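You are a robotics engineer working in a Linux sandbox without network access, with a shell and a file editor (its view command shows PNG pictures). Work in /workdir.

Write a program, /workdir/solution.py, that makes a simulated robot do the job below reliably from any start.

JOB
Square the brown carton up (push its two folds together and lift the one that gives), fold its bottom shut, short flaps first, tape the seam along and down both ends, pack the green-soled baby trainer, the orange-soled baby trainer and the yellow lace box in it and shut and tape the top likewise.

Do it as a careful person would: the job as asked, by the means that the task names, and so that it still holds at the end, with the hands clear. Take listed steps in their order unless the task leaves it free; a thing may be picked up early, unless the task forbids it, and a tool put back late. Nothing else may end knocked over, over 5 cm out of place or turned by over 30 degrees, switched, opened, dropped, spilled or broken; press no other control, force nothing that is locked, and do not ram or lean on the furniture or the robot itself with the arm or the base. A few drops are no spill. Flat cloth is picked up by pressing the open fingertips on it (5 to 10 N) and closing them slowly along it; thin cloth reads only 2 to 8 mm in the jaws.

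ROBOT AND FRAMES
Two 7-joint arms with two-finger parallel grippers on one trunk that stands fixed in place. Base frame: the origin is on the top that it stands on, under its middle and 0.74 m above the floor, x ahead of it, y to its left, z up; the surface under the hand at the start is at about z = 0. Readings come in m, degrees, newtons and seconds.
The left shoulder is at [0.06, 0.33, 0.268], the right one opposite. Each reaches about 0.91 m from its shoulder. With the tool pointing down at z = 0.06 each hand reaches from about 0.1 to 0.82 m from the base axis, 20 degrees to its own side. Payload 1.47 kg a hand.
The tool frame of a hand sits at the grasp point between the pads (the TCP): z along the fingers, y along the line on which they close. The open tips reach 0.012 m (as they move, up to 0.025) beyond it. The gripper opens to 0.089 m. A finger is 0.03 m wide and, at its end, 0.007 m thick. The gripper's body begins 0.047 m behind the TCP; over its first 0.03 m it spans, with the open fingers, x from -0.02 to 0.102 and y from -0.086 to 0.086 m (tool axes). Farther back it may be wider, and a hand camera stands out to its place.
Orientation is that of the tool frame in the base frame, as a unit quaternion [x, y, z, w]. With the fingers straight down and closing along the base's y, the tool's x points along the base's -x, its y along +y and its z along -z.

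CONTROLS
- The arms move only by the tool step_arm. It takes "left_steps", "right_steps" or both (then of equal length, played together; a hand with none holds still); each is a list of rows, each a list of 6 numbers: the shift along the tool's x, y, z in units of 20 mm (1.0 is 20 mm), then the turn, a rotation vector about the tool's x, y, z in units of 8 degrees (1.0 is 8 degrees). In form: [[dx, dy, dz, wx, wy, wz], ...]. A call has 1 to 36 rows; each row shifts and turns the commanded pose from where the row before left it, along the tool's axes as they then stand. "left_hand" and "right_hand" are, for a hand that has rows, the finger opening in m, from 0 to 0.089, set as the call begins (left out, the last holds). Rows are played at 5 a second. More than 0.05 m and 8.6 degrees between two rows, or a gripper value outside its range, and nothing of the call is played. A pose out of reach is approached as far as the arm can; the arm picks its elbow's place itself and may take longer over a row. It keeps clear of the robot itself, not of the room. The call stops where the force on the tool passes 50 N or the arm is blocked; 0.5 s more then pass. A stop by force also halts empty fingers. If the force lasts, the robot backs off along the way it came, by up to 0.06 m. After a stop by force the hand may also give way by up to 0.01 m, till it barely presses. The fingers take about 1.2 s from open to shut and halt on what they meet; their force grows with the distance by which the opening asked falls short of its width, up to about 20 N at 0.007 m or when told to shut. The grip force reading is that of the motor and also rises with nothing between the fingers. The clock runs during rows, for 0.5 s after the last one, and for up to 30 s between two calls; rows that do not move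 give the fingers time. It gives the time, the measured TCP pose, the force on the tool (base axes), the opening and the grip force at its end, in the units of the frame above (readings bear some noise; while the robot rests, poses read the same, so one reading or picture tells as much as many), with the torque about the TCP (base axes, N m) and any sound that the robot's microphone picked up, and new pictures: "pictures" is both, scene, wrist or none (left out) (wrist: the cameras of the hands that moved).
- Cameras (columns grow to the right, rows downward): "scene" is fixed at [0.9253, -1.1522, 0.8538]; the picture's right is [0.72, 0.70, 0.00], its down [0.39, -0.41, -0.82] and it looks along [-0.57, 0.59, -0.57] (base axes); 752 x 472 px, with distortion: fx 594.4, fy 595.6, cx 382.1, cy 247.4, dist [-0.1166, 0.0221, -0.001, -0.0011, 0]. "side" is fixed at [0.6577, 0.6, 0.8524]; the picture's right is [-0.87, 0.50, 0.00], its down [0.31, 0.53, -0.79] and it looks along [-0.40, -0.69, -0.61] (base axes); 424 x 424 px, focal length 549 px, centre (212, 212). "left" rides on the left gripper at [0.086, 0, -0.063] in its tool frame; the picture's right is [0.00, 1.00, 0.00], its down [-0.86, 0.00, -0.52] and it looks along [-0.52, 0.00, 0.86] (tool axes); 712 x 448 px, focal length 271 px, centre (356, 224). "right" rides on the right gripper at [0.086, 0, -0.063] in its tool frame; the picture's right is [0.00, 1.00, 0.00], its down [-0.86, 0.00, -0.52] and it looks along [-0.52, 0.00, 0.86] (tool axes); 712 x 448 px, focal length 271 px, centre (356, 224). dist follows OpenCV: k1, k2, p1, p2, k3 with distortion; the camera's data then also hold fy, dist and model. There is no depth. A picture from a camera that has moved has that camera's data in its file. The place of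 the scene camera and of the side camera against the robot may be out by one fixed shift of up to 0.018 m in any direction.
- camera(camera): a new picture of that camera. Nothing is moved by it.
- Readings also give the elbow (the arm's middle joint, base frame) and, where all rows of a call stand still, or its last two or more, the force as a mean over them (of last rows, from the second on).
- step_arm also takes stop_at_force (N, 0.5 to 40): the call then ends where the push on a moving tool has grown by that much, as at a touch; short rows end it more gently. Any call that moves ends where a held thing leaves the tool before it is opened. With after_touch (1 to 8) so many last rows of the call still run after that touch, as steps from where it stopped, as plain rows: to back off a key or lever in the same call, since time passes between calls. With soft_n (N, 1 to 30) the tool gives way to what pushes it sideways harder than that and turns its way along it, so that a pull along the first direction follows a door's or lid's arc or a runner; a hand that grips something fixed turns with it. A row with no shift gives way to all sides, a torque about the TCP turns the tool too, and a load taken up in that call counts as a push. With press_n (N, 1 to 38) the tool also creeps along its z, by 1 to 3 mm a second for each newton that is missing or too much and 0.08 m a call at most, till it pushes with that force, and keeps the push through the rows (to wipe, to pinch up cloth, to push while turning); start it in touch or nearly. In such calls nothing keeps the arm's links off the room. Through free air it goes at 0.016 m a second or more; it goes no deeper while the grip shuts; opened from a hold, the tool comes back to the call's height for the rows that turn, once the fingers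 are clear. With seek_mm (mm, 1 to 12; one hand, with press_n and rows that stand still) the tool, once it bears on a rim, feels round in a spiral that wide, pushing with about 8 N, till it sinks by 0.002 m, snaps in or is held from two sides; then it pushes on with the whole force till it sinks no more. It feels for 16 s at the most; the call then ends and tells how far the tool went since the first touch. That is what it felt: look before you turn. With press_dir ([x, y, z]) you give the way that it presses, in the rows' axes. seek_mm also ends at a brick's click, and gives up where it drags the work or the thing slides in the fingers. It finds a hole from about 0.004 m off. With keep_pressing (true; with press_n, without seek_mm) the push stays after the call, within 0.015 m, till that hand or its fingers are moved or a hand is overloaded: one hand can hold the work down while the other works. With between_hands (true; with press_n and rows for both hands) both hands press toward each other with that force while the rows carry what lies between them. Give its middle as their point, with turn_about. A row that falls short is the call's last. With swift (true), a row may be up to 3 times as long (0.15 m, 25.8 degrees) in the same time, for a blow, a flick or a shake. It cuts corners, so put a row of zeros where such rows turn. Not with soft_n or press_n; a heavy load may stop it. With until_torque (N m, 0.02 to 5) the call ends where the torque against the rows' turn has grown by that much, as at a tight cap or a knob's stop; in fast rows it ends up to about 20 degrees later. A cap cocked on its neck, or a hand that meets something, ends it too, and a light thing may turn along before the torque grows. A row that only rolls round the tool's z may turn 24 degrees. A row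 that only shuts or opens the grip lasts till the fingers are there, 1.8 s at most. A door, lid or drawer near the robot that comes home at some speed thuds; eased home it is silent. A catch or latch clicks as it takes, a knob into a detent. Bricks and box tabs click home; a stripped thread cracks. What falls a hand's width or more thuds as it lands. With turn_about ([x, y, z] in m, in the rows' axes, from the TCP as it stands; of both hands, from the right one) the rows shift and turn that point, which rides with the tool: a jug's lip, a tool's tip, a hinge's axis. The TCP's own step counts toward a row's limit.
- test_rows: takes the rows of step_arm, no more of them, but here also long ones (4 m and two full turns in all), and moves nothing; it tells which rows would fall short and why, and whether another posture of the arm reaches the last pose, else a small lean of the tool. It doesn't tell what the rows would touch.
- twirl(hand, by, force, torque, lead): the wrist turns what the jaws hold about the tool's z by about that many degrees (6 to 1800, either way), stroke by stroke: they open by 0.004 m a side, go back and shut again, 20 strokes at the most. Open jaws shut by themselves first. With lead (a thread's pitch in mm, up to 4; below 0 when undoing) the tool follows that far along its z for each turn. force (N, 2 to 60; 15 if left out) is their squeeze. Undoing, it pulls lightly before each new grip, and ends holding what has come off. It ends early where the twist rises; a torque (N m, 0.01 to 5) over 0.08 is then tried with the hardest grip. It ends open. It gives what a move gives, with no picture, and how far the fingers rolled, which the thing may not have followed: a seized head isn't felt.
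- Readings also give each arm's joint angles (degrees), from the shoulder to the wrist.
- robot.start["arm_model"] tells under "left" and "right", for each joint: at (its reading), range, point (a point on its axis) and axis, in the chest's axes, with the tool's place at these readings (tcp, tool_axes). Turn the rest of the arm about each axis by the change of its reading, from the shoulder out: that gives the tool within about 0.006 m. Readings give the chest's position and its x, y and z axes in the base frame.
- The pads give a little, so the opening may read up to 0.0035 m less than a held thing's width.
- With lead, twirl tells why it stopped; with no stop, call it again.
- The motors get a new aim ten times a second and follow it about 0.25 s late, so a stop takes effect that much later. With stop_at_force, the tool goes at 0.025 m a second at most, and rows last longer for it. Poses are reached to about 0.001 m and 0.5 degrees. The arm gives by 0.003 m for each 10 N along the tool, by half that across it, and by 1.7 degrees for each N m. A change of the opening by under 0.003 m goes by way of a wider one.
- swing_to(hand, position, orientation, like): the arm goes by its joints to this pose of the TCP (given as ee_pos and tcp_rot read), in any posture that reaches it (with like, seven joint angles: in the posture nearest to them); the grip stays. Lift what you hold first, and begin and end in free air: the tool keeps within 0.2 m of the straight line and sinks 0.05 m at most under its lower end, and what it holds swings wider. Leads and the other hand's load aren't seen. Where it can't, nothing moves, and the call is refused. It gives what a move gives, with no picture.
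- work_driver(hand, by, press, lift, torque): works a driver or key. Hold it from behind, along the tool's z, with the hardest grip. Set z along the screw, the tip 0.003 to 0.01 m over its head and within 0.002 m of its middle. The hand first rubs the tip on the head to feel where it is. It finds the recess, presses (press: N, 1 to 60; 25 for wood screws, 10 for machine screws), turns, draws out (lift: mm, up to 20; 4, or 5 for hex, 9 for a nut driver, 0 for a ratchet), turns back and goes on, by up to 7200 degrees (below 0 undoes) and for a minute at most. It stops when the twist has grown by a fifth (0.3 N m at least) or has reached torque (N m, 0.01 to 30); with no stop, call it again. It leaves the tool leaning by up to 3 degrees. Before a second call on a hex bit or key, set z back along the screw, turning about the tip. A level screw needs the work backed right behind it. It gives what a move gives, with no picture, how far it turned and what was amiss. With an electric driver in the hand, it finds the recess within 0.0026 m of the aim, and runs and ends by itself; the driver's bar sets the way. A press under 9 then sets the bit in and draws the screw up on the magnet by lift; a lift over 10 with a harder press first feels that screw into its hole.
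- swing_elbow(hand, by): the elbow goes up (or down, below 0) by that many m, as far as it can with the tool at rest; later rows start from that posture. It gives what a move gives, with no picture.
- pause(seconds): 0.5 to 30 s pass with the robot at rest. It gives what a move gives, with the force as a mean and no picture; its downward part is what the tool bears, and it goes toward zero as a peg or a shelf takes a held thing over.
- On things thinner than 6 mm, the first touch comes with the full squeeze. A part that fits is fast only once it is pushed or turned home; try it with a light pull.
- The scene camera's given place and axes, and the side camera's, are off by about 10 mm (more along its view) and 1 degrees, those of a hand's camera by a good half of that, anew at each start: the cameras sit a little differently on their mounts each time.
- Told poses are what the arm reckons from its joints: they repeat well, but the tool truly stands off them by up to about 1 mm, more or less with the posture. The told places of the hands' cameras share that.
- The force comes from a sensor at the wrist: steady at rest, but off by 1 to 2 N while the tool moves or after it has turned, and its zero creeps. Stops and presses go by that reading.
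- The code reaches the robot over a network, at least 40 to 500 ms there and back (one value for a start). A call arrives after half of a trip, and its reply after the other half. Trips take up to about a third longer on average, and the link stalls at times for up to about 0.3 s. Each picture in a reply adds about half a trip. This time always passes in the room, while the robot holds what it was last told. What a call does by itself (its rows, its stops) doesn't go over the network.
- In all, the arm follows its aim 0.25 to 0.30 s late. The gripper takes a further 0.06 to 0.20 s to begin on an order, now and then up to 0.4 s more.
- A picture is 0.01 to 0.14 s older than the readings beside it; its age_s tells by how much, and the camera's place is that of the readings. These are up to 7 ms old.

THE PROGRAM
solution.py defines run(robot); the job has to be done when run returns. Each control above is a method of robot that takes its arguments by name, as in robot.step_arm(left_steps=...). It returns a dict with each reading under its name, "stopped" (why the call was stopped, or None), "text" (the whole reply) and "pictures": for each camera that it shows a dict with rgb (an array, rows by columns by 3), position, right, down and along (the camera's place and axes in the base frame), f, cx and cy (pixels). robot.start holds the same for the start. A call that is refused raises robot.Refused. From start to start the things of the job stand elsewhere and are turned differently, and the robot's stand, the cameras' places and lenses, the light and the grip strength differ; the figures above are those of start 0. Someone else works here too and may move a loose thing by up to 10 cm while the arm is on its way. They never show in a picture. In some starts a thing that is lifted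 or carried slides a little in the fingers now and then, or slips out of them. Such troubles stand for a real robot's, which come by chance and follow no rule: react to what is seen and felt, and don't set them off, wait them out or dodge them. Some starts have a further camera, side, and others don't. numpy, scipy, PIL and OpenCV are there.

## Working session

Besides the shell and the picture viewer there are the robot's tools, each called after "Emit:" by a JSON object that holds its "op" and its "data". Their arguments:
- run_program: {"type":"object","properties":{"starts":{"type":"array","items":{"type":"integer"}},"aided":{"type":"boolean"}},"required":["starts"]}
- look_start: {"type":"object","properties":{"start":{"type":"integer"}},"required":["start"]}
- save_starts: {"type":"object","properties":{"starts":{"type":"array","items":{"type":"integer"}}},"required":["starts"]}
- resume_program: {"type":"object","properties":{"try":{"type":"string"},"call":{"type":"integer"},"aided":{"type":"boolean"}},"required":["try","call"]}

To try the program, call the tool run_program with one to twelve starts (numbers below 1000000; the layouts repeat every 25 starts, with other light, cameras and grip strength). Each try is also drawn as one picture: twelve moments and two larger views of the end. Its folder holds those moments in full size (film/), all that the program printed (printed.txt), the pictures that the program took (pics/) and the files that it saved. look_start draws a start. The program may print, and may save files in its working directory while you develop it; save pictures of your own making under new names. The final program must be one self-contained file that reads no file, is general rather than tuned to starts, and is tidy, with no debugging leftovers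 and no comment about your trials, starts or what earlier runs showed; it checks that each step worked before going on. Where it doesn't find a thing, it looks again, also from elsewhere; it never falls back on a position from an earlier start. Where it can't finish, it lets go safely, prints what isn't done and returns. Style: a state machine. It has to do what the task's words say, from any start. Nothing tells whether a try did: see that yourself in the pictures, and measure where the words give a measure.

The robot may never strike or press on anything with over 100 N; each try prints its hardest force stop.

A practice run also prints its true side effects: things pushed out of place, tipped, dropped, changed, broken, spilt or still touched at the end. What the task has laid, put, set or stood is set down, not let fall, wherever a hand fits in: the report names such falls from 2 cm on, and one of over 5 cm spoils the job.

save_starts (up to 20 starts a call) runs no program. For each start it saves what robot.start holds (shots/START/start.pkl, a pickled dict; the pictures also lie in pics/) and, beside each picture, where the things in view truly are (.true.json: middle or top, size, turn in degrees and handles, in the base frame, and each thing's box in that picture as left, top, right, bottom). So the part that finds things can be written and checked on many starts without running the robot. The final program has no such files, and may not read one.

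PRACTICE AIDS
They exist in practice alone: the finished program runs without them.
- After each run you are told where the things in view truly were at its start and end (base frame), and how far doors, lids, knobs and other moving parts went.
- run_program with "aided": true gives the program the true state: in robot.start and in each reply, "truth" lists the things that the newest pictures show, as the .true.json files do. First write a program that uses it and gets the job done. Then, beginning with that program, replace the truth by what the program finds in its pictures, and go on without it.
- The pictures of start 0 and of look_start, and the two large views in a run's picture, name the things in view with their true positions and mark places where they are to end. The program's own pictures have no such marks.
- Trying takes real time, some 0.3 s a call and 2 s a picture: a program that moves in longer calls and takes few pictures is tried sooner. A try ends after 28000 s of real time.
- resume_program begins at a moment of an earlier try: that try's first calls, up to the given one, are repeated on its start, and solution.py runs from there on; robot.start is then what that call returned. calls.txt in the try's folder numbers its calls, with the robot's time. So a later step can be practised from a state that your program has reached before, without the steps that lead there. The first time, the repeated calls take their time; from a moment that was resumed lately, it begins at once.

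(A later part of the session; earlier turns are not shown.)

```bash
cd /workdir && cat src/b_arm.py
```

```text
# ---------------------------------------------------------------- the arms

def chain(link, radius, *points):
    """Balls (link, x, y, z, radius) that fill a tube through the points."""
    balls = []
        count = int(np.ceil(norm(np.subtract(a, b)) / (0.9 * radius)))
        balls += [(link, *p, radius) for p in np.linspace(a, b, count, endpoint=False)]
    return balls + [(link, *points[-1], radius)]


def spin(axis, radians):
    """Rotation matrices about one coordinate axis."""
    i, j = (axis + 1) % 3, (axis + 2) % 3
    R = np.zeros(np.shape(radians) + (3, 3))
    R[..., axis, axis] = 1
    R[..., i, i] = R[..., j, j] = np.cos(radians)
    R[..., j, i] = np.sin(radians)
    R[..., i, j] = -R[..., j, i]
    return R


class Arm:
    """Kinematics of one arm, and its shape as balls. Q is a stack of postures."""

    LIMITS = np.array([[-175, 175], [-116, 118], [-175, 175], [-3, 181], [-175, 175], [-95, 178], [-175, 175]])
    LINKS = np.array([[0, 0, 0], [0, 0, 0], [0, 0, 0], [0.0525, 0, 0.293], [-0.0775, 0, 0.3425],
                      [0, 0, 0], [-0.076, 0, 0.2469]])
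    SHAPE = np.array(
        chain(0, 0.052, (0, 0, -0.22), (0, 0, 0))
        + chain(2, 0.046, (0, 0.075, 0), (0, 0.072, 0.11), (0, 0, 0.15), (0, 0, 0.21))
        + chain(3, 0.046, (0.026, 0, 0.25), (0.0525, 0.022, 0.293))
        + chain(4, 0.043, (0, -0.065, 0), (-0.0775, -0.06, 0.08), (-0.0775, 0.014, 0.11), (-0.0775, 0, 0.23))
        + chain(5, 0.032, (0, -0.035, -0.105), (0, -0.06, -0.055))
        + chain(6, 0.042, (0, -0.047, 0), (0, 0.02, 0), (-0.076, 0, 0), (-0.076, 0, 0.09))
        + [(7, 0, y, -0.115, 0.037) for y in (-0.015, 0.015)] + [(7, 0, y, -0.075, 0.032) for y in (-0.022, 0.022)]
        + [(7, -0.038, 0, -0.095, 0.024), (7, 0.088, 0, -0.072, 0.02), (7, 0.06, 0, -0.098, 0.015)])
    TOOL_FLIP = np.array([-1, -1, 1])

    def __init__(self, side):
        self.shoulder = np.array([0.06, 0.33 * side, 0.268])
        self.sense = np.array([-side, 1] * 3 + [-side], float)
        self.link = self.SHAPE[:, 0].astype(int)
        self.centres = self.SHAPE[:, 1:4] * [1, -side, 1]
        self.radii = self.SHAPE[:, 4]
        a, b = self.link[:, None], self.link[None]
        self.pairs = np.nonzero((a <= 2) & (b >= 5) | (a == 0) & (b >= 3) | (a == 4) & (b == 7)
                                | (a == 2) & (b == 4) & (self.centres[None, :, 2] > 0.15))

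    def frames(self, Q):
        """Axes and origins of the base, the six inner links and the tool."""
        Q = np.radians(np.atleast_2d(Q)) * self.sense
        R, P = [np.tile(np.eye(3), (len(Q), 1, 1))], [np.tile(self.shoulder, (len(Q), 1))]
        for i in range(7):
            P.append(P[-1] + R[-1] @ self.LINKS[i])
            R.append(R[-1] @ spin(1 if i % 2 else 2, Q[:, i]))
        R[-1] = R[-1] * self.TOOL_FLIP
        return np.stack(R, 1), np.stack(P, 1)

    def tool(self, q):
        R, P = self.frames(q)
        T = shift(P[0, 7])
        T[:3, :3] = R[0, 7]
        return T

    def balls(self, Q, extra):
        """Centres and radii of the arm's balls, followed by extra ones that ride on the tool."""
        R, P = self.frames(Q)
        link = np.r_[self.link, np.full(len(extra), 7)]
        centres = np.vstack([self.centres, extra[:, :3]])
        return P[:, link] + np.einsum('nkij,kj->nki', R[:, link], centres), np.r_[self.radii, extra[:, 3]]

    def spare_travel(self, Q):
        return np.minimum(Q - self.LIMITS[:, 0], self.LIMITS[:, 1] - Q).min(-1)

    def pitch(self, Q):
        """How far the tool is tipped from pointing down, about the line between its pads."""
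        up = self.frames(Q)[0][:, 7, 2]
        return np.degrees(np.arctan2(up[:, 0], -up[:, 2]))

    def postures(self, T):
        """All postures that put the tool at T, one for each branch and setting of the last joint."""
        rolls = np.arange(-170, 171, 5.0)
        q7 = np.radians(np.tile(rolls, 2)) * self.sense[6]
        R6 = (T[:3, :3] * self.TOOL_FLIP) @ spin(2, -q7)
        reach = T[:3, 3] - R6 @ self.LINKS[6] - self.shoulder
        upper, fore = self.LINKS[3], self.LINKS[4]
        with np.errstate(invalid='ignore'):
            bend = np.arccos(((reach ** 2).sum(1) - upper @ upper - fore @ fore) / (2 * norm(upper) * norm(fore)))
            q4 = np.arctan2(upper[0], upper[2]) - np.arctan2(fore[0], fore[2]) + bend
            in_forearm = spin(1, -q4) @ upper + fore
            in_wrist = np.einsum('nji,nj->ni', R6, reach)
            q5 = np.arcsin(-in_wrist[:, 1] / in_forearm[:, 0])
        q5[len(rolls):] = np.pi - q5[len(rolls):]
        q6 = np.arctan2(in_forearm[:, 0] * np.cos(q5), in_forearm[:, 2]) - np.arctan2(in_wrist[:, 0], in_wrist[:, 2])
        R3 = R6 @ spin(1, -q6) @ spin(2, -q5) @ spin(1, -q4)
        Q = np.column_stack([np.arctan2(R3[:, 1, 2], R3[:, 0, 2]), np.arccos(np.clip(R3[:, 2, 2], -1, 1)),
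                             np.arctan2(R3[:, 2, 1], -R3[:, 2, 0]), q4, q5, q6, q7])
        Q = np.vstack([Q, Q * [1, -1, 1, 1, 1, 1, 1] + [np.pi, 0, np.pi, 0, 0, 0, 0]])
        Q = wrap(np.degrees(Q) * self.sense)
        return Q[self.spare_travel(Q) > 0]

    def follow(self, Q, path):
        """The postures by which step_arm takes the tool along the path from each of Q, and the worst miss."""
        Q = np.atleast_2d(Q)
        track, miss = [], np.zeros(len(Q))
        for T in path:
            for gain in (0.5, 1, 1):
                R, P = self.frames(Q)
                axes = np.stack([R[:, i + 1, :, 1 if i % 2 else 2] * self.sense[i] for i in range(7)], 1)
                J = np.concatenate([np.cross(axes, P[:, 7:] - P[:, 1:]), 0.3 * axes], 2)
                E = T[:3, :3] @ R[:, 7].transpose(0, 2, 1)
                error = np.c_[T[:3, 3] - P[:, 7], 0.15 * (E[:, [2, 0, 1], [1, 2, 0]] - E[:, [1, 2, 0], [2, 0, 1]])]
                step = J @ np.linalg.solve(J.transpose(0, 2, 1) @ J + 1e-5 * np.eye(6), error[..., None])
                Q = Q + gain * np.degrees(step[..., 0])
            miss = np.maximum(miss, norm(error, axis=1))
            track.append(Q)
        return np.stack(track, 1), miss


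def tip_length(width):
    """How far the fingertips reach beyond the TCP at an opening."""
    return np.interp(width, [0, 0.03, 0.06, 0.075, OPEN], [0.0245, 0.024, 0.021, 0.017, 0.012])


def finger_balls(width):
    tip = tip_length(width)
    return np.array([(0, s * (width / 2 + out), tip - back, 0.014) for s in (-1, 1)
                     for out, back in ((0.003, 0.012), (0.008, 0.036), (0.018, 0.06), (0.028, 0.08))])


NO_BALLS = np.zeros((0, 4))
BASE = np.eye(4)
MAST = [Block(BASE, (-0.02, 0.02), (-0.02, 0.02), (0, 2)), Block(BASE, (-0.09, 0.07), (-0.035, 0.035), (0, 0.11))]
FENCE = [Block(BASE, (-2, 2), (-2, 2), (-1, 0)), Block(BASE, (0.61, 2), (-2, 2), (0, 2)), Block(BASE, (-2, -0.31), (-2, 2), (0, 2)),
         Block(BASE, (0.18, 2), (0.5, 2), (0, 2)), Block(BASE, (-2, 2), (0.48, 2), (0, 0.2)),
         Block(BASE, (-2, 2), (-2, -0.86), (0, 0.2)), Block(BASE, (0.46, 2), (-2, -0.59), (0, 0.16))]
REST = np.array([-5.0, -44, 0, 132, 0, 92, -5])
SHOULDER_BACK = np.array([135.0, -12, -115, 43, 12, 124, 0])
EASY, FAIR, TOO_AWKWARD = 1.3, 3, 25


class Rig:
    """Moves the arms, keeping them clear of each other and of the known obstacles."""

    def __init__(self, robot):
        self.robot = robot
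        self.reply = robot.start
        self.arms = {hand: Arm(SIDE[hand]) for hand in HANDS}
        self.aim = {hand: self.pose(hand) for hand in HANDS}
        self.load = {hand: NO_BALLS for hand in HANDS}
        self.obstacles = {'mast': MAST, 'fence': FENCE}
        self.dead_ends = collections.defaultdict(list)
        self.sounds = []

    # readings

    def pose(self, hand):
        T = shift(self.reply[hand + '_ee_pos'])
        T[:3, :3] = Rotation.from_quat(self.reply[hand + '_tcp_rot']).as_matrix()
        return T

    def joints(self, hand):
        return np.array(self.reply[hand + '_joint angles'], float)

    def force(self, hand):
        return np.array(self.reply[hand + '_ft_force'], float)

    def width(self, hand):
        return self.reply[hand + '_width']

    # planning

    def balls(self, hand, Q):
        return self.arms[hand].balls(Q, np.vstack([finger_balls(self.width(hand)), self.load[hand]]))

    def clearance(self, hand, Q, touching=None):
        """For each posture the arm's distance from itself and from the room.

        With touching, the obstacles it names do not count, nor do the fingers and their load.
        """
        arm = self.arms[hand]
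        centres, radii = self.balls(hand, Q)
        i, j = arm.pairs
        own = (norm(centres[:, i] - centres[:, j], axis=2) - radii[i] - radii[j]).min(1)
        moving = slice(np.count_nonzero(arm.link == 0), len(radii) if touching is None else len(arm.link))
        blocks = [b for name, group in self.obstacles.items() if name not in (touching or ()) for b in group]
        room = np.min([(b.distance(centres[:, moving]) - radii[moving]).min(1) for b in blocks], axis=0)
        trunk, held = slice(np.count_nonzero(arm.link <= 4)), slice(len(arm.link), None)
        return own, np.minimum(room, ball_gap(centres[:, trunk], radii[trunk], centres[:, held], radii[held]))

    def spacing(self, hand, Q):
        """For each posture the arm's distance from the other arm as it stands."""
        return ball_gap(*self.balls(hand, Q), *self.balls(OTHER[hand], self.joints(OTHER[hand])))

    def tracks(self, hand, path, alone):
        """The joint tracks by which the arm can follow a path, with their strain, the easiest first.

        An arm is reluctant to turn its wrist over, and if it works alone, to turn its shoulder round.
        """
        arm = self.arms[hand]
        starts = arm.postures(path[0])
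        for posture in self.dead_ends[hand]:
            starts = starts[np.abs(starts - posture).max(1) > 40]
        if not len(starts):
            return []
        Q, miss = arm.follow(starts, path)
        jump = np.abs(np.diff(Q, axis=1, prepend=Q[:, :1])).max((1, 2))
        strain = (shortfall(arm.spare_travel(Q).min(1), 22, 6) + (jump / 25) ** 2 + 1000 * (miss > 0.01)
                  + ((Q[:, :, [1, 2, 4]] / [90, 200, 200]) ** 2).sum(2).mean(1)
                  + (2 + 3 * alone) * (Q[:, 0, 5] < 0) + alone * ((Q[:, 0, [0, 2]] / 135) ** 4).sum(1)
                  + (((Q[:, 0] - self.joints(hand)) / [250, 250, 250, 250, 250, 250, 600]) ** 2).sum(1))
        Q = Q[:, spread(len(path), 40)]
        return [(strain[k], Q[k]) for k in np.argsort(strain) if strain[k] < TOO_AWKWARD]

    def plan(self, ways, touching=(), partner=None, limit=TOO_AWKWARD):
        """The cost and the joint tracks of the easiest manner to follow the ways; no tracks if all cost over the limit.

        With a way for one hand only, partner is the posture of the other arm.
        """
        options = {hand: self.tracks(hand, path, len(ways) == 1) for hand, path in fill_in(ways, 0.03, 8).items()}
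        for hand in set(HANDS) - set(ways):
            options[hand] = [(0, np.array([self.joints(hand) if partner is None else partner]))]

        @functools.cache
        def examine(hand, k):
            cost, Q = options[hand][k]
            if hand in ways:
                own, room = (d.min() for d in self.clearance(hand, Q, touching))
                cost += shortfall(own, 0.072, 0.006) + shortfall(room, 0.025, 0.007)
            return cost, self.balls(hand, Q)

        best = np.inf, None
        for (i, (left_strain, left)), (j, (right_strain, right)) in itertools.product(*(enumerate(options[hand]) for hand in HANDS)):
            if left_strain + right_strain < limit and examine(LEFT, i)[0] + right_strain < limit:
                cost = examine(LEFT, i)[0] + examine(RIGHT, j)[0]
                if cost < limit:
                    cost += shortfall(ball_gap(*examine(LEFT, i)[1], *examine(RIGHT, j)[1]).min(), 0.06, 0.011)
                if cost < limit:
                    best, limit = (cost, {LEFT: left, RIGHT: right}), cost
        return best

    def choose(self, ways, touching=(), hands=HANDS, enough=EASY):
        """The first of the ways that one arm follows easily enough while the other gives room, or else
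        the least awkward: (cost, hand, index)."""
        best = TOO_AWKWARD, None, None
        for (index, way), hand in itertools.product(enumerate(ways), hands):
            cost = self.plan({hand: way}, touching, giving_room(hand, way), 0.9 * best[0])[0]
            if cost < best[0]:
                best = cost, hand, index
            if cost < enough:
                break
        return best

    def route(self, hand, goal, attempt=0):
        """Postures through which the arm can swing to the goal, or None. Each attempt finds another way.

        Two trees of free swings grow from both ends till they meet. What the hand carries is
        not tipped about the line between the pads, on which it could turn.
        """
        arm, start = self.arms[hand], self.joints(hand)
        ends = np.array([start, goal])
        at_ends = np.array([*self.clearance(hand, ends), self.spacing(hand, ends)]) - 0.004
        random, berth = np.random.default_rng(attempt), (0, 0.012, 0, 0.025, 0.005)[attempt]
        lever = norm(self.load[hand][:, :3], axis=1).max(initial=0)
        pitches, first, last = arm.pitch(ends), arm.tool(start), arm.tool(goal)

        def free(Q):
            away = np.abs(Q[:, None] - ends).max(2)
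            needed = np.minimum((at_ends[:, None] + (0.0002 + berth / 40) * away).min(2), np.add([[0.05], [0.03], [0.06]], berth))
            distances = np.array([*self.clearance(hand, Q), self.spacing(hand, Q)])
            tipped = np.abs(arm.pitch(Q) - pitches.mean()) - np.ptp(pitches) / 2
            return (distances > needed).all(0) & (tipped * lever < 2) & (arm.spare_travel(Q) > min(8, *arm.spare_travel(ends)) - 1)

        def advance(a, b):
            """b, if the arm gets there from a; else a posture well before it is blocked."""
            line = np.linspace(a, b, int(np.abs(a - b).max() / 3) + 2)
            for k in range(1, len(line), 12):
                blocked = np.flatnonzero(~free(line[k:k + 12]))
                if len(blocked):
                    return line[int(0.7 * (k + blocked[0] - 1))]
            return b

        def over_the_way(scatter, tree):
            """A posture that holds the tool over its straight way."""
            share = np.clip(random.uniform(-0.2, 1.2), 0, 1)
            q = start + share * (goal - start) + random.normal(0, scatter, 7)
            T = blend(first, last, share)
            T[:3, 3] += random.uniform((-1, -1, 0), (1, 1, 2)) * scatter / 250
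            yaw, lean = random.normal(0, scatter, 2)
            T[:3, :3] = (turn(Z, yaw / 2) @ turn(np.cross(Z, T[:3, 1]), lean) @ T)[:3, :3]
            return min(arm.postures(T), key=lambda option: norm(option - q), default=q)

        def wrist_high(scatter, tree):
            shares = np.clip(random.uniform(-0.5, 1.5, 2), 0, 1).repeat((4, 3))
            q = start + shares * (goal - start) + random.normal(0, scatter / 2, 7)
            q[[1, 3]] = q[1] * random.uniform(), random.uniform(50, 120)
            return q

        def near_the_tree(scatter, tree):
            return tree[random.integers(len(tree))][-1] + random.normal(0, 1.5 * scatter, 7) * random.integers(2, size=7)

        def grow(tree, target):
            branch = min(tree, key=lambda branch: norm((branch[-1] - target) * [1, 1, 1, 1, 0.6, 0.6, 0.3]))
            tree.append([*branch, advance(branch[-1], target)])
            return tree[-1] if (tree[-1][-1] != branch[-1]).any() else tree.pop()

        if at_ends[2, 1] < 0.01:
            return None
        if attempt < 2 and advance(start, goal) is goal:
            return [goal]
        trees = [[start]], [[goal]]
        for k in range(700):
            sample = (over_the_way, wrist_high, near_the_tree)[0 if lever > 0.1 else k // 2 % 3]
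            branch = grow(trees[k % 2], sample(random.uniform(5, min(25 + k / 4, 60)), trees[k % 2]))
            other = grow(trees[1 - k % 2], branch[-1])
            if other[-1] is branch[-1]:
                way, stops = (other + branch[::-1] if k % 2 else branch + other[::-1]), [start]
                while len(way) > 1:
                    beyond = range(len(way) - 1 - (len(stops) == 1), 1, -1)
                    way = way[next((i for i in beyond if advance(way[0], way[i]) is way[i]), 1):]
                    stops.append(way[0])
                return stops[1:]
        return None

    # motion

    def take_in(self, reply):
        self.reply = reply
        for line in reply['text'].splitlines():
            if line.startswith('heard:'):
                self.sounds += [word.strip() for word in line[6:].split(',')]

    def swing(self, hand, goal):
        """One straight move of the joints, in halves where the tool would stray far; returns whether it got there."""
        arm, start = self.arms[hand], self.joints(hand)
        T = arm.tool(goal)
        places = arm.frames(np.linspace(start, goal, 9))[1][:, 7]
        strays = (norm(places - np.linspace(places[0], places[-1], 9), axis=1).max() > 0.14
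                  or places[:, 2].min() < places[[0, -1], 2].min() - 0.03)
        if not strays:
            try:
                self.take_in(self.robot.swing_to(hand=hand, position=T[:3, 3].tolist(), like=goal.tolist(),
                                                 orientation=Rotation.from_matrix(T[:3, :3]).as_quat().tolist()))
            except self.robot.Refused:
                if np.abs(goal - start).max() < 15:
                    return False
            else:
                self.aim[hand] = self.pose(hand) if self.reply['stopped'] else T
                if self.reply['stopped']:
                    raise Trouble(f'the {hand} arm was stopped on its way')
                return self.stands_at(hand, goal)
        return self.swing(hand, (start + goal) / 2) and self.swing(hand, goal)

    def travel(self, hand, goal):
        for attempt in range(5):
            stops = self.route(hand, goal, attempt)
            if stops is None and attempt == 0:
                break
            if stops is not None and all(self.swing(hand, q) for q in stops):
                return True
        return False

    def ready(self, ways, touching=()):
        """Brings each hand to the start of its way, in a posture that suits all of the way."""
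        for _ in range(4):
            cost, tracks = self.plan(ways, touching)
            if cost > TOO_AWKWARD:
                break
            order = sorted(ways, key=lambda hand: -self.spacing(hand, tracks[hand][:1])[0])
            if len(ways) > 1 and self.route(order[0], tracks[order[0]][0]) is None:
                self.rest(order[1])
            if all(self.travel(hand, tracks[hand][0]) for hand in order):
                stuck = self.falling_short(ways)
                if not stuck:
                    return
            else:
                stuck = [hand for hand in order if not self.stands_at(hand, tracks[hand][0])]
            for hand in stuck[:1]:
                self.dead_ends[hand].append(tracks[hand][0])
        raise Trouble('the work is out of reach for the ' + ' and '.join(ways) + ' arm')

    def falling_short(self, ways):
        """The hands that, by the robot's own reckoning, would not get along their ways."""
        paths = fill_in(ways, 0.06, 16)
        count = max(map(len, paths.values()))
        if count == 1:
            return []
        text = self.robot.test_rows(**{hand + '_steps': rows_along([path[k] for k in spread(count, 37)])
                                       for hand, path in paths.items()})['text']
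        return [hand for hand in ways if hand + ' hand would fall short' in text]

    def stands_at(self, hand, posture):
        return np.abs(self.joints(hand) - posture).max() < 12

    def rest(self, hand, posture=REST):
        """Takes the hand up and out of the way, if need be after the other."""
        if not (self.stands_at(hand, posture) or self.travel(hand, posture)
                or self.travel(OTHER[hand], REST) and self.travel(hand, posture)):
            raise Trouble(f'the {hand} arm has no free way')

    def ready_alone(self, hand, way, touching=()):
        """As ready, for one hand, to which the other arm gives room."""
        if not self.stands_at(OTHER[hand], SHOULDER_BACK):
            self.rest(OTHER[hand], giving_room(hand, way))
        self.ready({hand: way}, touching)

    def move(self, ways, widths=None, step=0.025, angle=6.0, settle=0, **options):
        """Takes the hands through their poses together; returns whether they got to the end."""
        paths = fill_in({hand: [self.aim[hand], *way] for hand, way in ways.items()}, step, angle)
        paths = {hand: path[1:] + path[-1:] * settle for hand, path in paths.items()}
        options.update({hand + '_hand': float(width) for hand, width in (widths or {}).items()})
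        done = 0
        while done < max(map(len, paths.values())):
            for hand, path in paths.items():
                part = [self.aim[hand], *path[done:done + 36]]
                options[hand + '_steps'], self.aim[hand] = rows_along(part), part[-1]
            self.take_in(self.robot.step_arm(**options))
            stopped = self.reply['stopped'] or ''
            if not stopped and 'out of reach' not in self.reply['text']:
                done += 36
                continue
            self.aim.update({hand: self.pose(hand) for hand in (HANDS if stopped else ways)})
            # Fingers that come off card they pressed on are reported as if they had lost it.
            parted = re.search(r'row (\d+) \((\w+) hand\): the held thing left', stopped)
            if not parted or len(self.load[parted[2]]):
                return False
            done += max(int(parted[1]) - 2, 0)
        return True

    def follow(self, ways, **options):
        """As move, for a motion that has to get to its end."""
        if not self.move(ways, **options):
            raise Trouble('a move of the ' + ' and '.join(ways) + ' hand was cut short')

    def grip(self, widths):
        widths = {hand: width for hand, width in widths.items() if abs(width - self.width(hand)) > 0.001}
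        if widths:
            self.move({hand: [self.aim[hand]] for hand in widths}, widths, settle=1)

    def touch(self, hand, T, force):
        """Moves slowly toward T; returns whether the hand met something."""
        self.move({hand: [T]}, step=0.002, stop_at_force=force)
        return bool(self.reply['stopped'])


def giving_room(hand, way):
    """The posture in which the other arm leaves the hand room for its way."""
    return SHOULDER_BACK if min(SIDE[hand] * T[1, 3] for T in way) < -0.09 else REST


def rows_along(path):
    steps = [inv(a) @ b for a, b in zip(path, path[1:])]
    return [np.r_[T[:3, 3] / 0.02, rotation_vector(T) / 8].tolist() for T in steps]


def spread(count, most):
    """At most so many indices, spread evenly from the first to the last of count."""
    return np.unique(np.linspace(0, count - 1, most).round().astype(int))


def ball_gap(centres_a, radii_a, centres_b, radii_b):
    """The least distance between two sets of balls, for each of a stack of such sets."""
    squares = ((centres_a ** 2).sum(2)[:, :, None] + (centres_b ** 2).sum(2)[:, None]
               - 2 * centres_a @ centres_b.transpose(0, 2, 1))
    return (np.sqrt(np.maximum(squares, 0)) - radii_a[:, None] - radii_b).min((1, 2))


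def shortfall(value, wanted, scale):
    return (np.maximum(0, wanted - value) / scale) ** 2
```

```bash
cd /workdir && cat src/a_geom.py src/d1_sight.py
```

```text
"""Squares up a flat carton, shuts and tapes its bottom, packs it, and shuts and tapes its top.

Lengths are in metres and angles in degrees; a pose is a 4 x 4 matrix in the base frame.
The job is the state machine in class Job; Eyes finds things, Rig moves the arms.
"""
import collections
import functools
import itertools
import re

import cv2
import numpy as np
from numpy.linalg import inv, norm
from scipy.ndimage import map_coordinates
from scipy.optimize import least_squares
from scipy.spatial.transform import Rotation

LEFT, RIGHT = 'left', 'right'
HANDS = (LEFT, RIGHT)
SIDE = {LEFT: 1, RIGHT: -1}
OTHER = {LEFT: RIGHT, RIGHT: LEFT}
X, Y, Z = np.eye(3)
OPEN = 0.089


class Trouble(Exception):
    """A step did not come out as it should."""


# ---------------------------------------------------------------- geometry

def sin(angle):
    return np.sin(np.radians(angle))


def cos(angle):
    return np.cos(np.radians(angle))


def wrap(angle, period=360):
    return (angle + period / 2) % period - period / 2


def shift(*offset):
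    T = np.eye(4)
    T[:3, 3] = np.ravel(offset)
    return T


def turn(axis, angle):
    T = np.eye(4)
    T[:3, :3] = Rotation.from_rotvec(np.radians(angle) * np.asarray(axis)).as_matrix()
    return T


def on_table(x, y, yaw=0.0):
    return shift(x, y, 0) @ turn(Z, yaw)


def yaw_of(T):
    return np.degrees(np.arctan2(T[1, 0], T[0, 0]))


def raised(T, height):
    return shift(0, 0, height) @ T


def apply(T, points):
    return np.asarray(points, float) @ T[:3, :3].T + T[:3, 3]


def down(heading):
    """The tool pointing down, with its camera toward the heading."""
    return turn(Z, heading) @ turn(X, 180)


def gap(a, b):
    """Distance and angle between two poses."""
    cosine = (np.trace(a[:3, :3].T @ b[:3, :3]) - 1) / 2
    return norm(a[:3, 3] - b[:3, 3]), np.degrees(np.arccos(np.clip(cosine, -1, 1)))


def rotation_vector(T):
    return Rotation.from_matrix(T[:3, :3]).as_rotvec(degrees=True)


def blend(a, b, share):
    T = a @ turn(rotation_vector(inv(a) @ b), share)
    T[:3, 3] += share * (b[:3, 3] - a[:3, 3])
    return T


def fill_in(ways, step, angle):
    """Cuts each hand's list of poses into short steps that the hands take together."""
    paths = {hand: [way[0]] for hand, way in ways.items()}
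    for i in range(1, max(map(len, ways.values()))):
        legs = {hand: (paths[hand][-1], way[min(i, len(way) - 1)]) for hand, way in ways.items()}
        count = max(1, int(np.ceil(max(np.max(np.divide(gap(*leg), (step, angle))) for leg in legs.values()))))
        for hand, leg in legs.items():
            paths[hand] += [blend(*leg, (k + 1) / count) for k in range(count)]
    return paths


class Block:
    """A box in a frame, given by its ranges along that frame's axes."""

    def __init__(self, frame, *ranges):
        self.frame = frame @ shift(np.mean(ranges, axis=1))
        self.back = inv(self.frame)
        self.half = np.ptp(ranges, axis=1) / 2

    def distance(self, points):
        excess = np.abs(apply(self.back, points)) - self.half
        return norm(np.maximum(excess, 0), axis=-1) + np.minimum(excess.max(-1), 0)

    def hides(self, eye, points):
        """Whether the box is in the way from the eye to each point."""
        eye = apply(self.back, eye)
        rays = apply(self.back, points) - eye + 1e-9
        near, far = np.sort([(side * self.half - eye) / rays for side in (-1, 1)], axis=0)
        return np.maximum(near.max(-1), 0) < np.minimum(far.min(-1), 1)


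def nearest(blocks, points):
    return min(block.distance(points).min() for block in blocks)


# ---------------------------------------------------------------- pictures

# Ranges of hue, saturation and brightness, once the bare table is made a grey of brightness 1.
COLOURS = {'card': ((14, 46), (0.23, 1), (0.12, 9)), 'yellow': ((41, 64), (0.36, 1), (0.35, 9)),
           'red': ((-18, 14), (0.36, 1), (0.25, 9)), 'orange': ((10, 38), (0.48, 1), (0.25, 9)),
           'green': ((70, 165), (0.22, 1), (0.25, 9)), 'black': ((-180, 180), (0, 0.4), (0, 0.5)),
           'pale': ((-180, 180), (0, 0.25), (0.6, 9)), 'grey': ((-180, 180), (0, 0.2), (0.48, 1.32)),
           'buff': ((20, 46), (0.2, 0.5), (0.4, 1.6))}
PLAIN_GREY = np.full(3, 160.0)
SPHERE = np.array([p / norm(p) for p in corners([(-1, 0, 1)] * 3) if p.any()])


class View:
    """One picture from a hand's camera, sorted into colours."""

    def __init__(self, hand, picture, balls, mount, grey):
        self.hand, self.rgb, self.focal = hand, picture['rgb'], picture['f']
        self.centre = np.array([picture['cx'], picture['cy']]) - 0.5
        self.told = shift(picture['position'])
        self.told[:3, :3] = np.column_stack([picture[axis] for axis in ('right', 'down', 'along')])
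        self.adjust(mount, grey)
        hidden = np.zeros(self.rgb.shape[:2], np.uint8)
        for points in balls[:, None, :3] + (balls[:, 3, None, None] + 0.006) * SPHERE:
            if apply(self.back, points)[:, 2].min() > 0.01:
                cv2.fillConvexPoly(hidden, cv2.convexHull(self.pixels(points).astype(np.int32)), 1)
        self.clear, self.screens = hidden == 0, []

    def adjust(self, mount, grey):
        """Takes on how the camera truly sits on its mount, and the colour in which it shows the table."""
        self.pose = self.told @ mount
        self.back = inv(self.pose)
        self.hsv = cv2.cvtColor(cv2.GaussianBlur((self.rgb / grey).astype(np.float32), (0, 0), 0.7), cv2.COLOR_RGB2HSV)
        self.hsv[..., 0] = wrap(self.hsv[..., 0])

    def pixels(self, points):
        seen = apply(self.back, points)
        return self.centre + self.focal * seen[..., :2] / np.maximum(seen[..., 2:], 1e-3)

    def rays(self, pixels):
        rays = np.c_[(pixels - self.centre) / self.focal, np.ones(len(pixels))]
        return rays / norm(rays, axis=1, keepdims=True)

    def read(self, image, points):
        return map_coordinates(image, self.pixels(points).T[::-1], np.float64, order=1).T

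    def sees(self, points):
        return np.all([self.read(self.clear, points) > 0.99, *(~block.hides(self.pose[:3, 3], points) for block in self.screens)], axis=0)

    def mask(self, colour):
        if colour.startswith('not '):
            return ~self.mask(colour[4:])
        return np.any([cv2.inRange(self.hsv, *np.array(COLOURS[shade], float).T) for shade in colour.split(' or ')], axis=0)

    def edge_distance(self, colour):
        """For each pixel how far it lies outside the patches of a colour; below 0 inside.

        What a patch encloses belongs to it, unless it is pale as the table is.
        """
        patches = cv2.morphologyEx((self.mask(colour) & self.clear).astype(np.uint8), cv2.MORPH_CLOSE, np.ones((3, 3)))
        outlines = cv2.findContours(patches, cv2.RETR_LIST if colour == 'pale' else cv2.RETR_EXTERNAL, cv2.CHAIN_APPROX_SIMPLE)[0]
        filled = cv2.drawContours(0 * patches, [c for c in outlines if cv2.contourArea(c) > 40], -1, 1, -1)
        outside, inside = (cv2.distanceTransform(m, cv2.DIST_L2, cv2.DIST_MASK_PRECISE) for m in (1 - filled, filled | ~self.clear))
        return cv2.GaussianBlur(np.clip(outside - inside + filled - 0.5, -50, 50), (0, 0), 1)

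    def outline(self, parts):
        """Points along the visible outline of some convex parts, as weights on the parts' corners."""
        points = np.vstack(parts)
        pixels, unit = self.pixels(points).astype(np.float32), np.eye(len(points))
        indices = np.split(np.arange(len(points)), np.cumsum([len(part) for part in parts])[:-1])
        rings = [k[cv2.convexHull(pixels[k], returnPoints=False).ravel()] for k in indices]
        weights = []
        for ring in rings:
            for i, j in zip(ring, np.roll(ring, 1)):
                count = int(np.clip(norm(pixels[i] - pixels[j]) / 5, 1, 40))
                for share in (np.arange(count) + 0.5) / count:
                    weight = share * unit[i] + (1 - share) * unit[j]
                    if all(cv2.pointPolygonTest(pixels[other], weight @ pixels, True) < 0.5 for other in rings if other is not ring):
                        weights.append(weight)
        weights = np.reshape(weights, (-1, len(points)))
        return weights[self.sees(weights @ points)]


def share_of(views, colour, points):
    """For each point the share of the views seeing it that show the colour there; NaN if none sees it."""
    seen = np.array([view.sees(points) for view in views])
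    shown = np.array([view.read(view.mask(colour), points) for view in views])
    return (shown * seen).sum(0) / np.where(seen.any(0), seen.sum(0), np.nan)


def search(views, marks, area, yaws):
    """The few poses on the table at which the marks, pairs of a colour and points, match the views best."""
    cell = 0.005
    margin = int(max(norm(points[:, :2], axis=1).max() for _, points in marks) / cell) + 2
    xs, ys = (np.arange(low - margin * cell, high + margin * cell, cell) for low, high in area)
    size = len(xs) - 2 * margin, len(ys) - 2 * margin
    scores = np.ones((len(yaws), *size))
    for colour, points in marks:
        shares = share_of(views, colour, np.stack(np.meshgrid(xs, ys, points[:, 2].mean(), indexing='ij'), -1)[:, :, 0])
        shares = cv2.GaussianBlur(np.nan_to_num(shares, nan=0.8 if colour.startswith('not') else 0.2), (0, 0), 0.7)
        for k, yaw in enumerate(yaws):
            offsets = np.round(apply(turn(Z, yaw), points)[:, :2] / cell).astype(int) + margin
            scores[k] *= np.mean([shares[i:i + size[0], j:j + size[1]] for i, j in offsets], 0)
    scores **= 1 / len(marks)
    found, least = [], max(0.45, 0.88 * scores.max())
    while scores.max() > least and len(found) < 4:
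        k, i, j = np.unravel_index(scores.argmax(), scores.shape)
        found.append(on_table(xs[i + margin], ys[j + margin], yaws[k]))
        scores[:, max(i - 15, 0):i + 16, max(j - 15, 0):j + 16] = 0
    return found


def fit_outline(views, looks, start):
    """Moves and shapes a thing till the outlines of its parts run round the patches of their colours.

    Returns the share of the outlines that does, the thing's pose and the further values of its shape.
    """
    spreads = np.array([0.02, 0.02, 10, *looks.spreads])
    edges = {(view, colour): view.edge_distance(colour) for view in views for colour in looks.parts()}

    def parts_at(values):
        T = start @ on_table(*(values * spreads)[:3])
        return {colour: [apply(T, part) for part in parts] for colour, parts in looks.parts(*(values * spreads)[3:]).items()}

    def misses(values, outlines):
        parts = parts_at(values)
        return np.concatenate([view.read(edge, outlines[view, colour] @ np.vstack(parts[colour])) for (view, colour), edge in edges.items()])

    values = np.zeros(len(spreads))
    for tolerance in (6, 3, 1.5, 1):
        outlines = {(view, colour): view.outline(parts_at(values)[colour]) for view, colour in edges}
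        values = least_squares(lambda values: np.r_[misses(values, outlines), values], values, loss='cauchy',
                               f_scale=tolerance, xtol=1e-3, max_nfev=25).x
    left, values = misses(values, outlines), values * spreads
    return np.count_nonzero(np.abs(left) < 3) / max(len(left), 20), start @ on_table(*values[:3]), values[3:]


def crossing(view_a, rays_a, view_b, rays_b, mounts):
    """Where pairs of rays from two views meet, by how many pixels they miss, and the sine of their angle."""
    A, B = view_a.told @ mounts[view_a.hand], view_b.told @ mounts[view_b.hand]
    a, b, base = rays_a @ A[:3, :3].T, rays_b @ B[:3, :3].T, B[:3, 3] - A[:3, 3]
    normal = np.cross(a, b)
    sine = norm(normal, axis=1) + 1e-9
    depth = (np.cross(base, b) * normal).sum(1) / sine ** 2
    return A[:3, 3] + depth[:, None] * a, view_a.focal * (normal @ base) / sine / np.clip(depth, 0.01, 0.6), sine


def match_features(views):
    """For each two views the rays to the features that both show."""
    found = []
    for view in views:
        keys, descriptors = cv2.SIFT_create(contrastThreshold=0.015).detectAndCompute(view.rgb, view.clear.astype(np.uint8))
        if len(keys) > 2:
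            found.append((view, view.rays(np.array([key.pt for key in keys]) - 0.25), descriptors))
    pairs = []
    for (view_a, rays_a, seen_a), (view_b, rays_b, seen_b) in itertools.combinations(found, 2):
        matches = [m for m, n in cv2.BFMatcher().knnMatch(seen_a, seen_b, 2) if m.distance < 0.8 * n.distance]
        a, b = rays_a[[m.queryIdx for m in matches]], rays_b[[m.trainIdx for m in matches]]
        _, miss, sine = crossing(view_a, a, view_b, b, dict.fromkeys(HANDS, BASE))
        good = (np.abs(miss) < 14) & (sine > 0.12)
        pairs.append((view_a, a[good], view_b, b[good]))
    return pairs


def calibrate(pairs):
    """How each camera must be off its told place for the rays to the same features to meet."""
    def mounts(values):
        return {hand: shift(v[:3] * 0.005) @ turn(v[3:], 0.5) for hand, v in zip(HANDS, values.reshape(2, 6))}

    values = np.zeros(12)
    for tolerance in (3, 1, 0.5):
        values = least_squares(lambda v: np.concatenate([crossing(*pair, mounts(v))[1] for pair in pairs] + [0.3 * v]),
                               values, loss='cauchy', f_scale=tolerance, xtol=1e-3).x
    return mounts(values)


def table_grey(views):
    pixels = np.vstack([cv2.blur(view.rgb, (5, 5))[view.clear][::7] for view in views]) + 1.0
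    grey = PLAIN_GREY
    for tint in (1.4, 1.12, 1.08):
        ratios = pixels / grey
        grey = np.median(pixels[(ratios.max(1) < tint * ratios.min(1)) & (ratios.min(1) > 0.55)], axis=0)
    return grey


def find_leaflet(pairs, mounts):
    """The leaflet's pose, from the features that lie in a plane leaning as its face does; None if too few do."""
    points = np.vstack([p[(np.abs(miss) < 1) & (sine > 0.2)] for p, miss, sine in (crossing(*pair, mounts) for pair in pairs)])
    points = points[Block(BASE, (-0.5, 0.65), (-0.9, 0.45), (0.02, 0.28)).distance(points) < 0]
    face, heading = points[:0], 0
    for yaw in range(0, 360, 2):
        depths = points @ (turn(Z, yaw) @ turn(Y, LEAFLET_LEAN))[:3, 0]
        for near in np.abs(depths - depths[::5, None]) < 0.005:
            if near.sum() > len(face):
                face, heading = points[near], yaw
    if len(face) < 25:
        return None
    x, y, z = apply(turn(Z, -heading), face).T
    slope, offset = np.polyfit(y, x - z * sin(LEAFLET_LEAN) / cos(LEAFLET_LEAN), 1)
    middles = np.arange(y.min(), y.max(), 0.002)
    covered = (np.abs(y - middles[:, None]) < LEAFLET_WIDTH / 2).sum(1)
    middle = middles[covered >= covered.max() - 1].mean()
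    return turn(Z, heading) @ on_table(offset + slope * middle, middle, -np.degrees(slope))


def locate(views, looks, area, yaws, guesses=()):
    """Where a thing is: (how well it fits, pose, further values of its shape)."""
    fits = [fit_outline(views, looks, start) for start in [*search(views, looks.marks, area, yaws), *guesses]]
    return max(fits, key=lambda fit: fit[0], default=(0, None, None))


def locate_fallen(views, name, area, yaws):
    """Where a thing lies on its side: (how well it fits, pose, roll). Its outline alone does not tell the sides apart."""
    def likelihood(option):
        fit, place, roll = option
        shares = [np.nan_to_num(share_of(views, colour, apply(place, points))).mean() for colour, points in LOOKS[name, roll].marks]
        return fit * np.prod(shares)

    starts = [start for roll in FALLEN[name] for start in search(views, LOOKS[name, roll].marks, area, yaws)]
    options = [(*fit_outline(views, LOOKS[name, roll], start)[:2], roll) for roll in FALLEN[name] for start in starts]
    return max(options, key=likelihood, default=(0, None, None))


def facing_sheet(views, sheet):
    """The flat carton's outline is the same either way round, but the slots between its upper flaps are not."""
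    def slot_brightness(T):
        lines = [apply(T, corners(((-0.11, -0.09, -0.07, 0.07, 0.09, 0.11), [LENGTH / 2 - WIDTH + off], [0.01])))
                 for off in np.arange(-0.008, 0.009, 0.001)]
        return min(np.concatenate([view.read(view.hsv[..., 2], line)[view.sees(line)] for view in views] + [[1]]).mean() for line in lines)

    return min(sheet, sheet @ on_table(0, -WIDTH, 180), key=slot_brightness)
```

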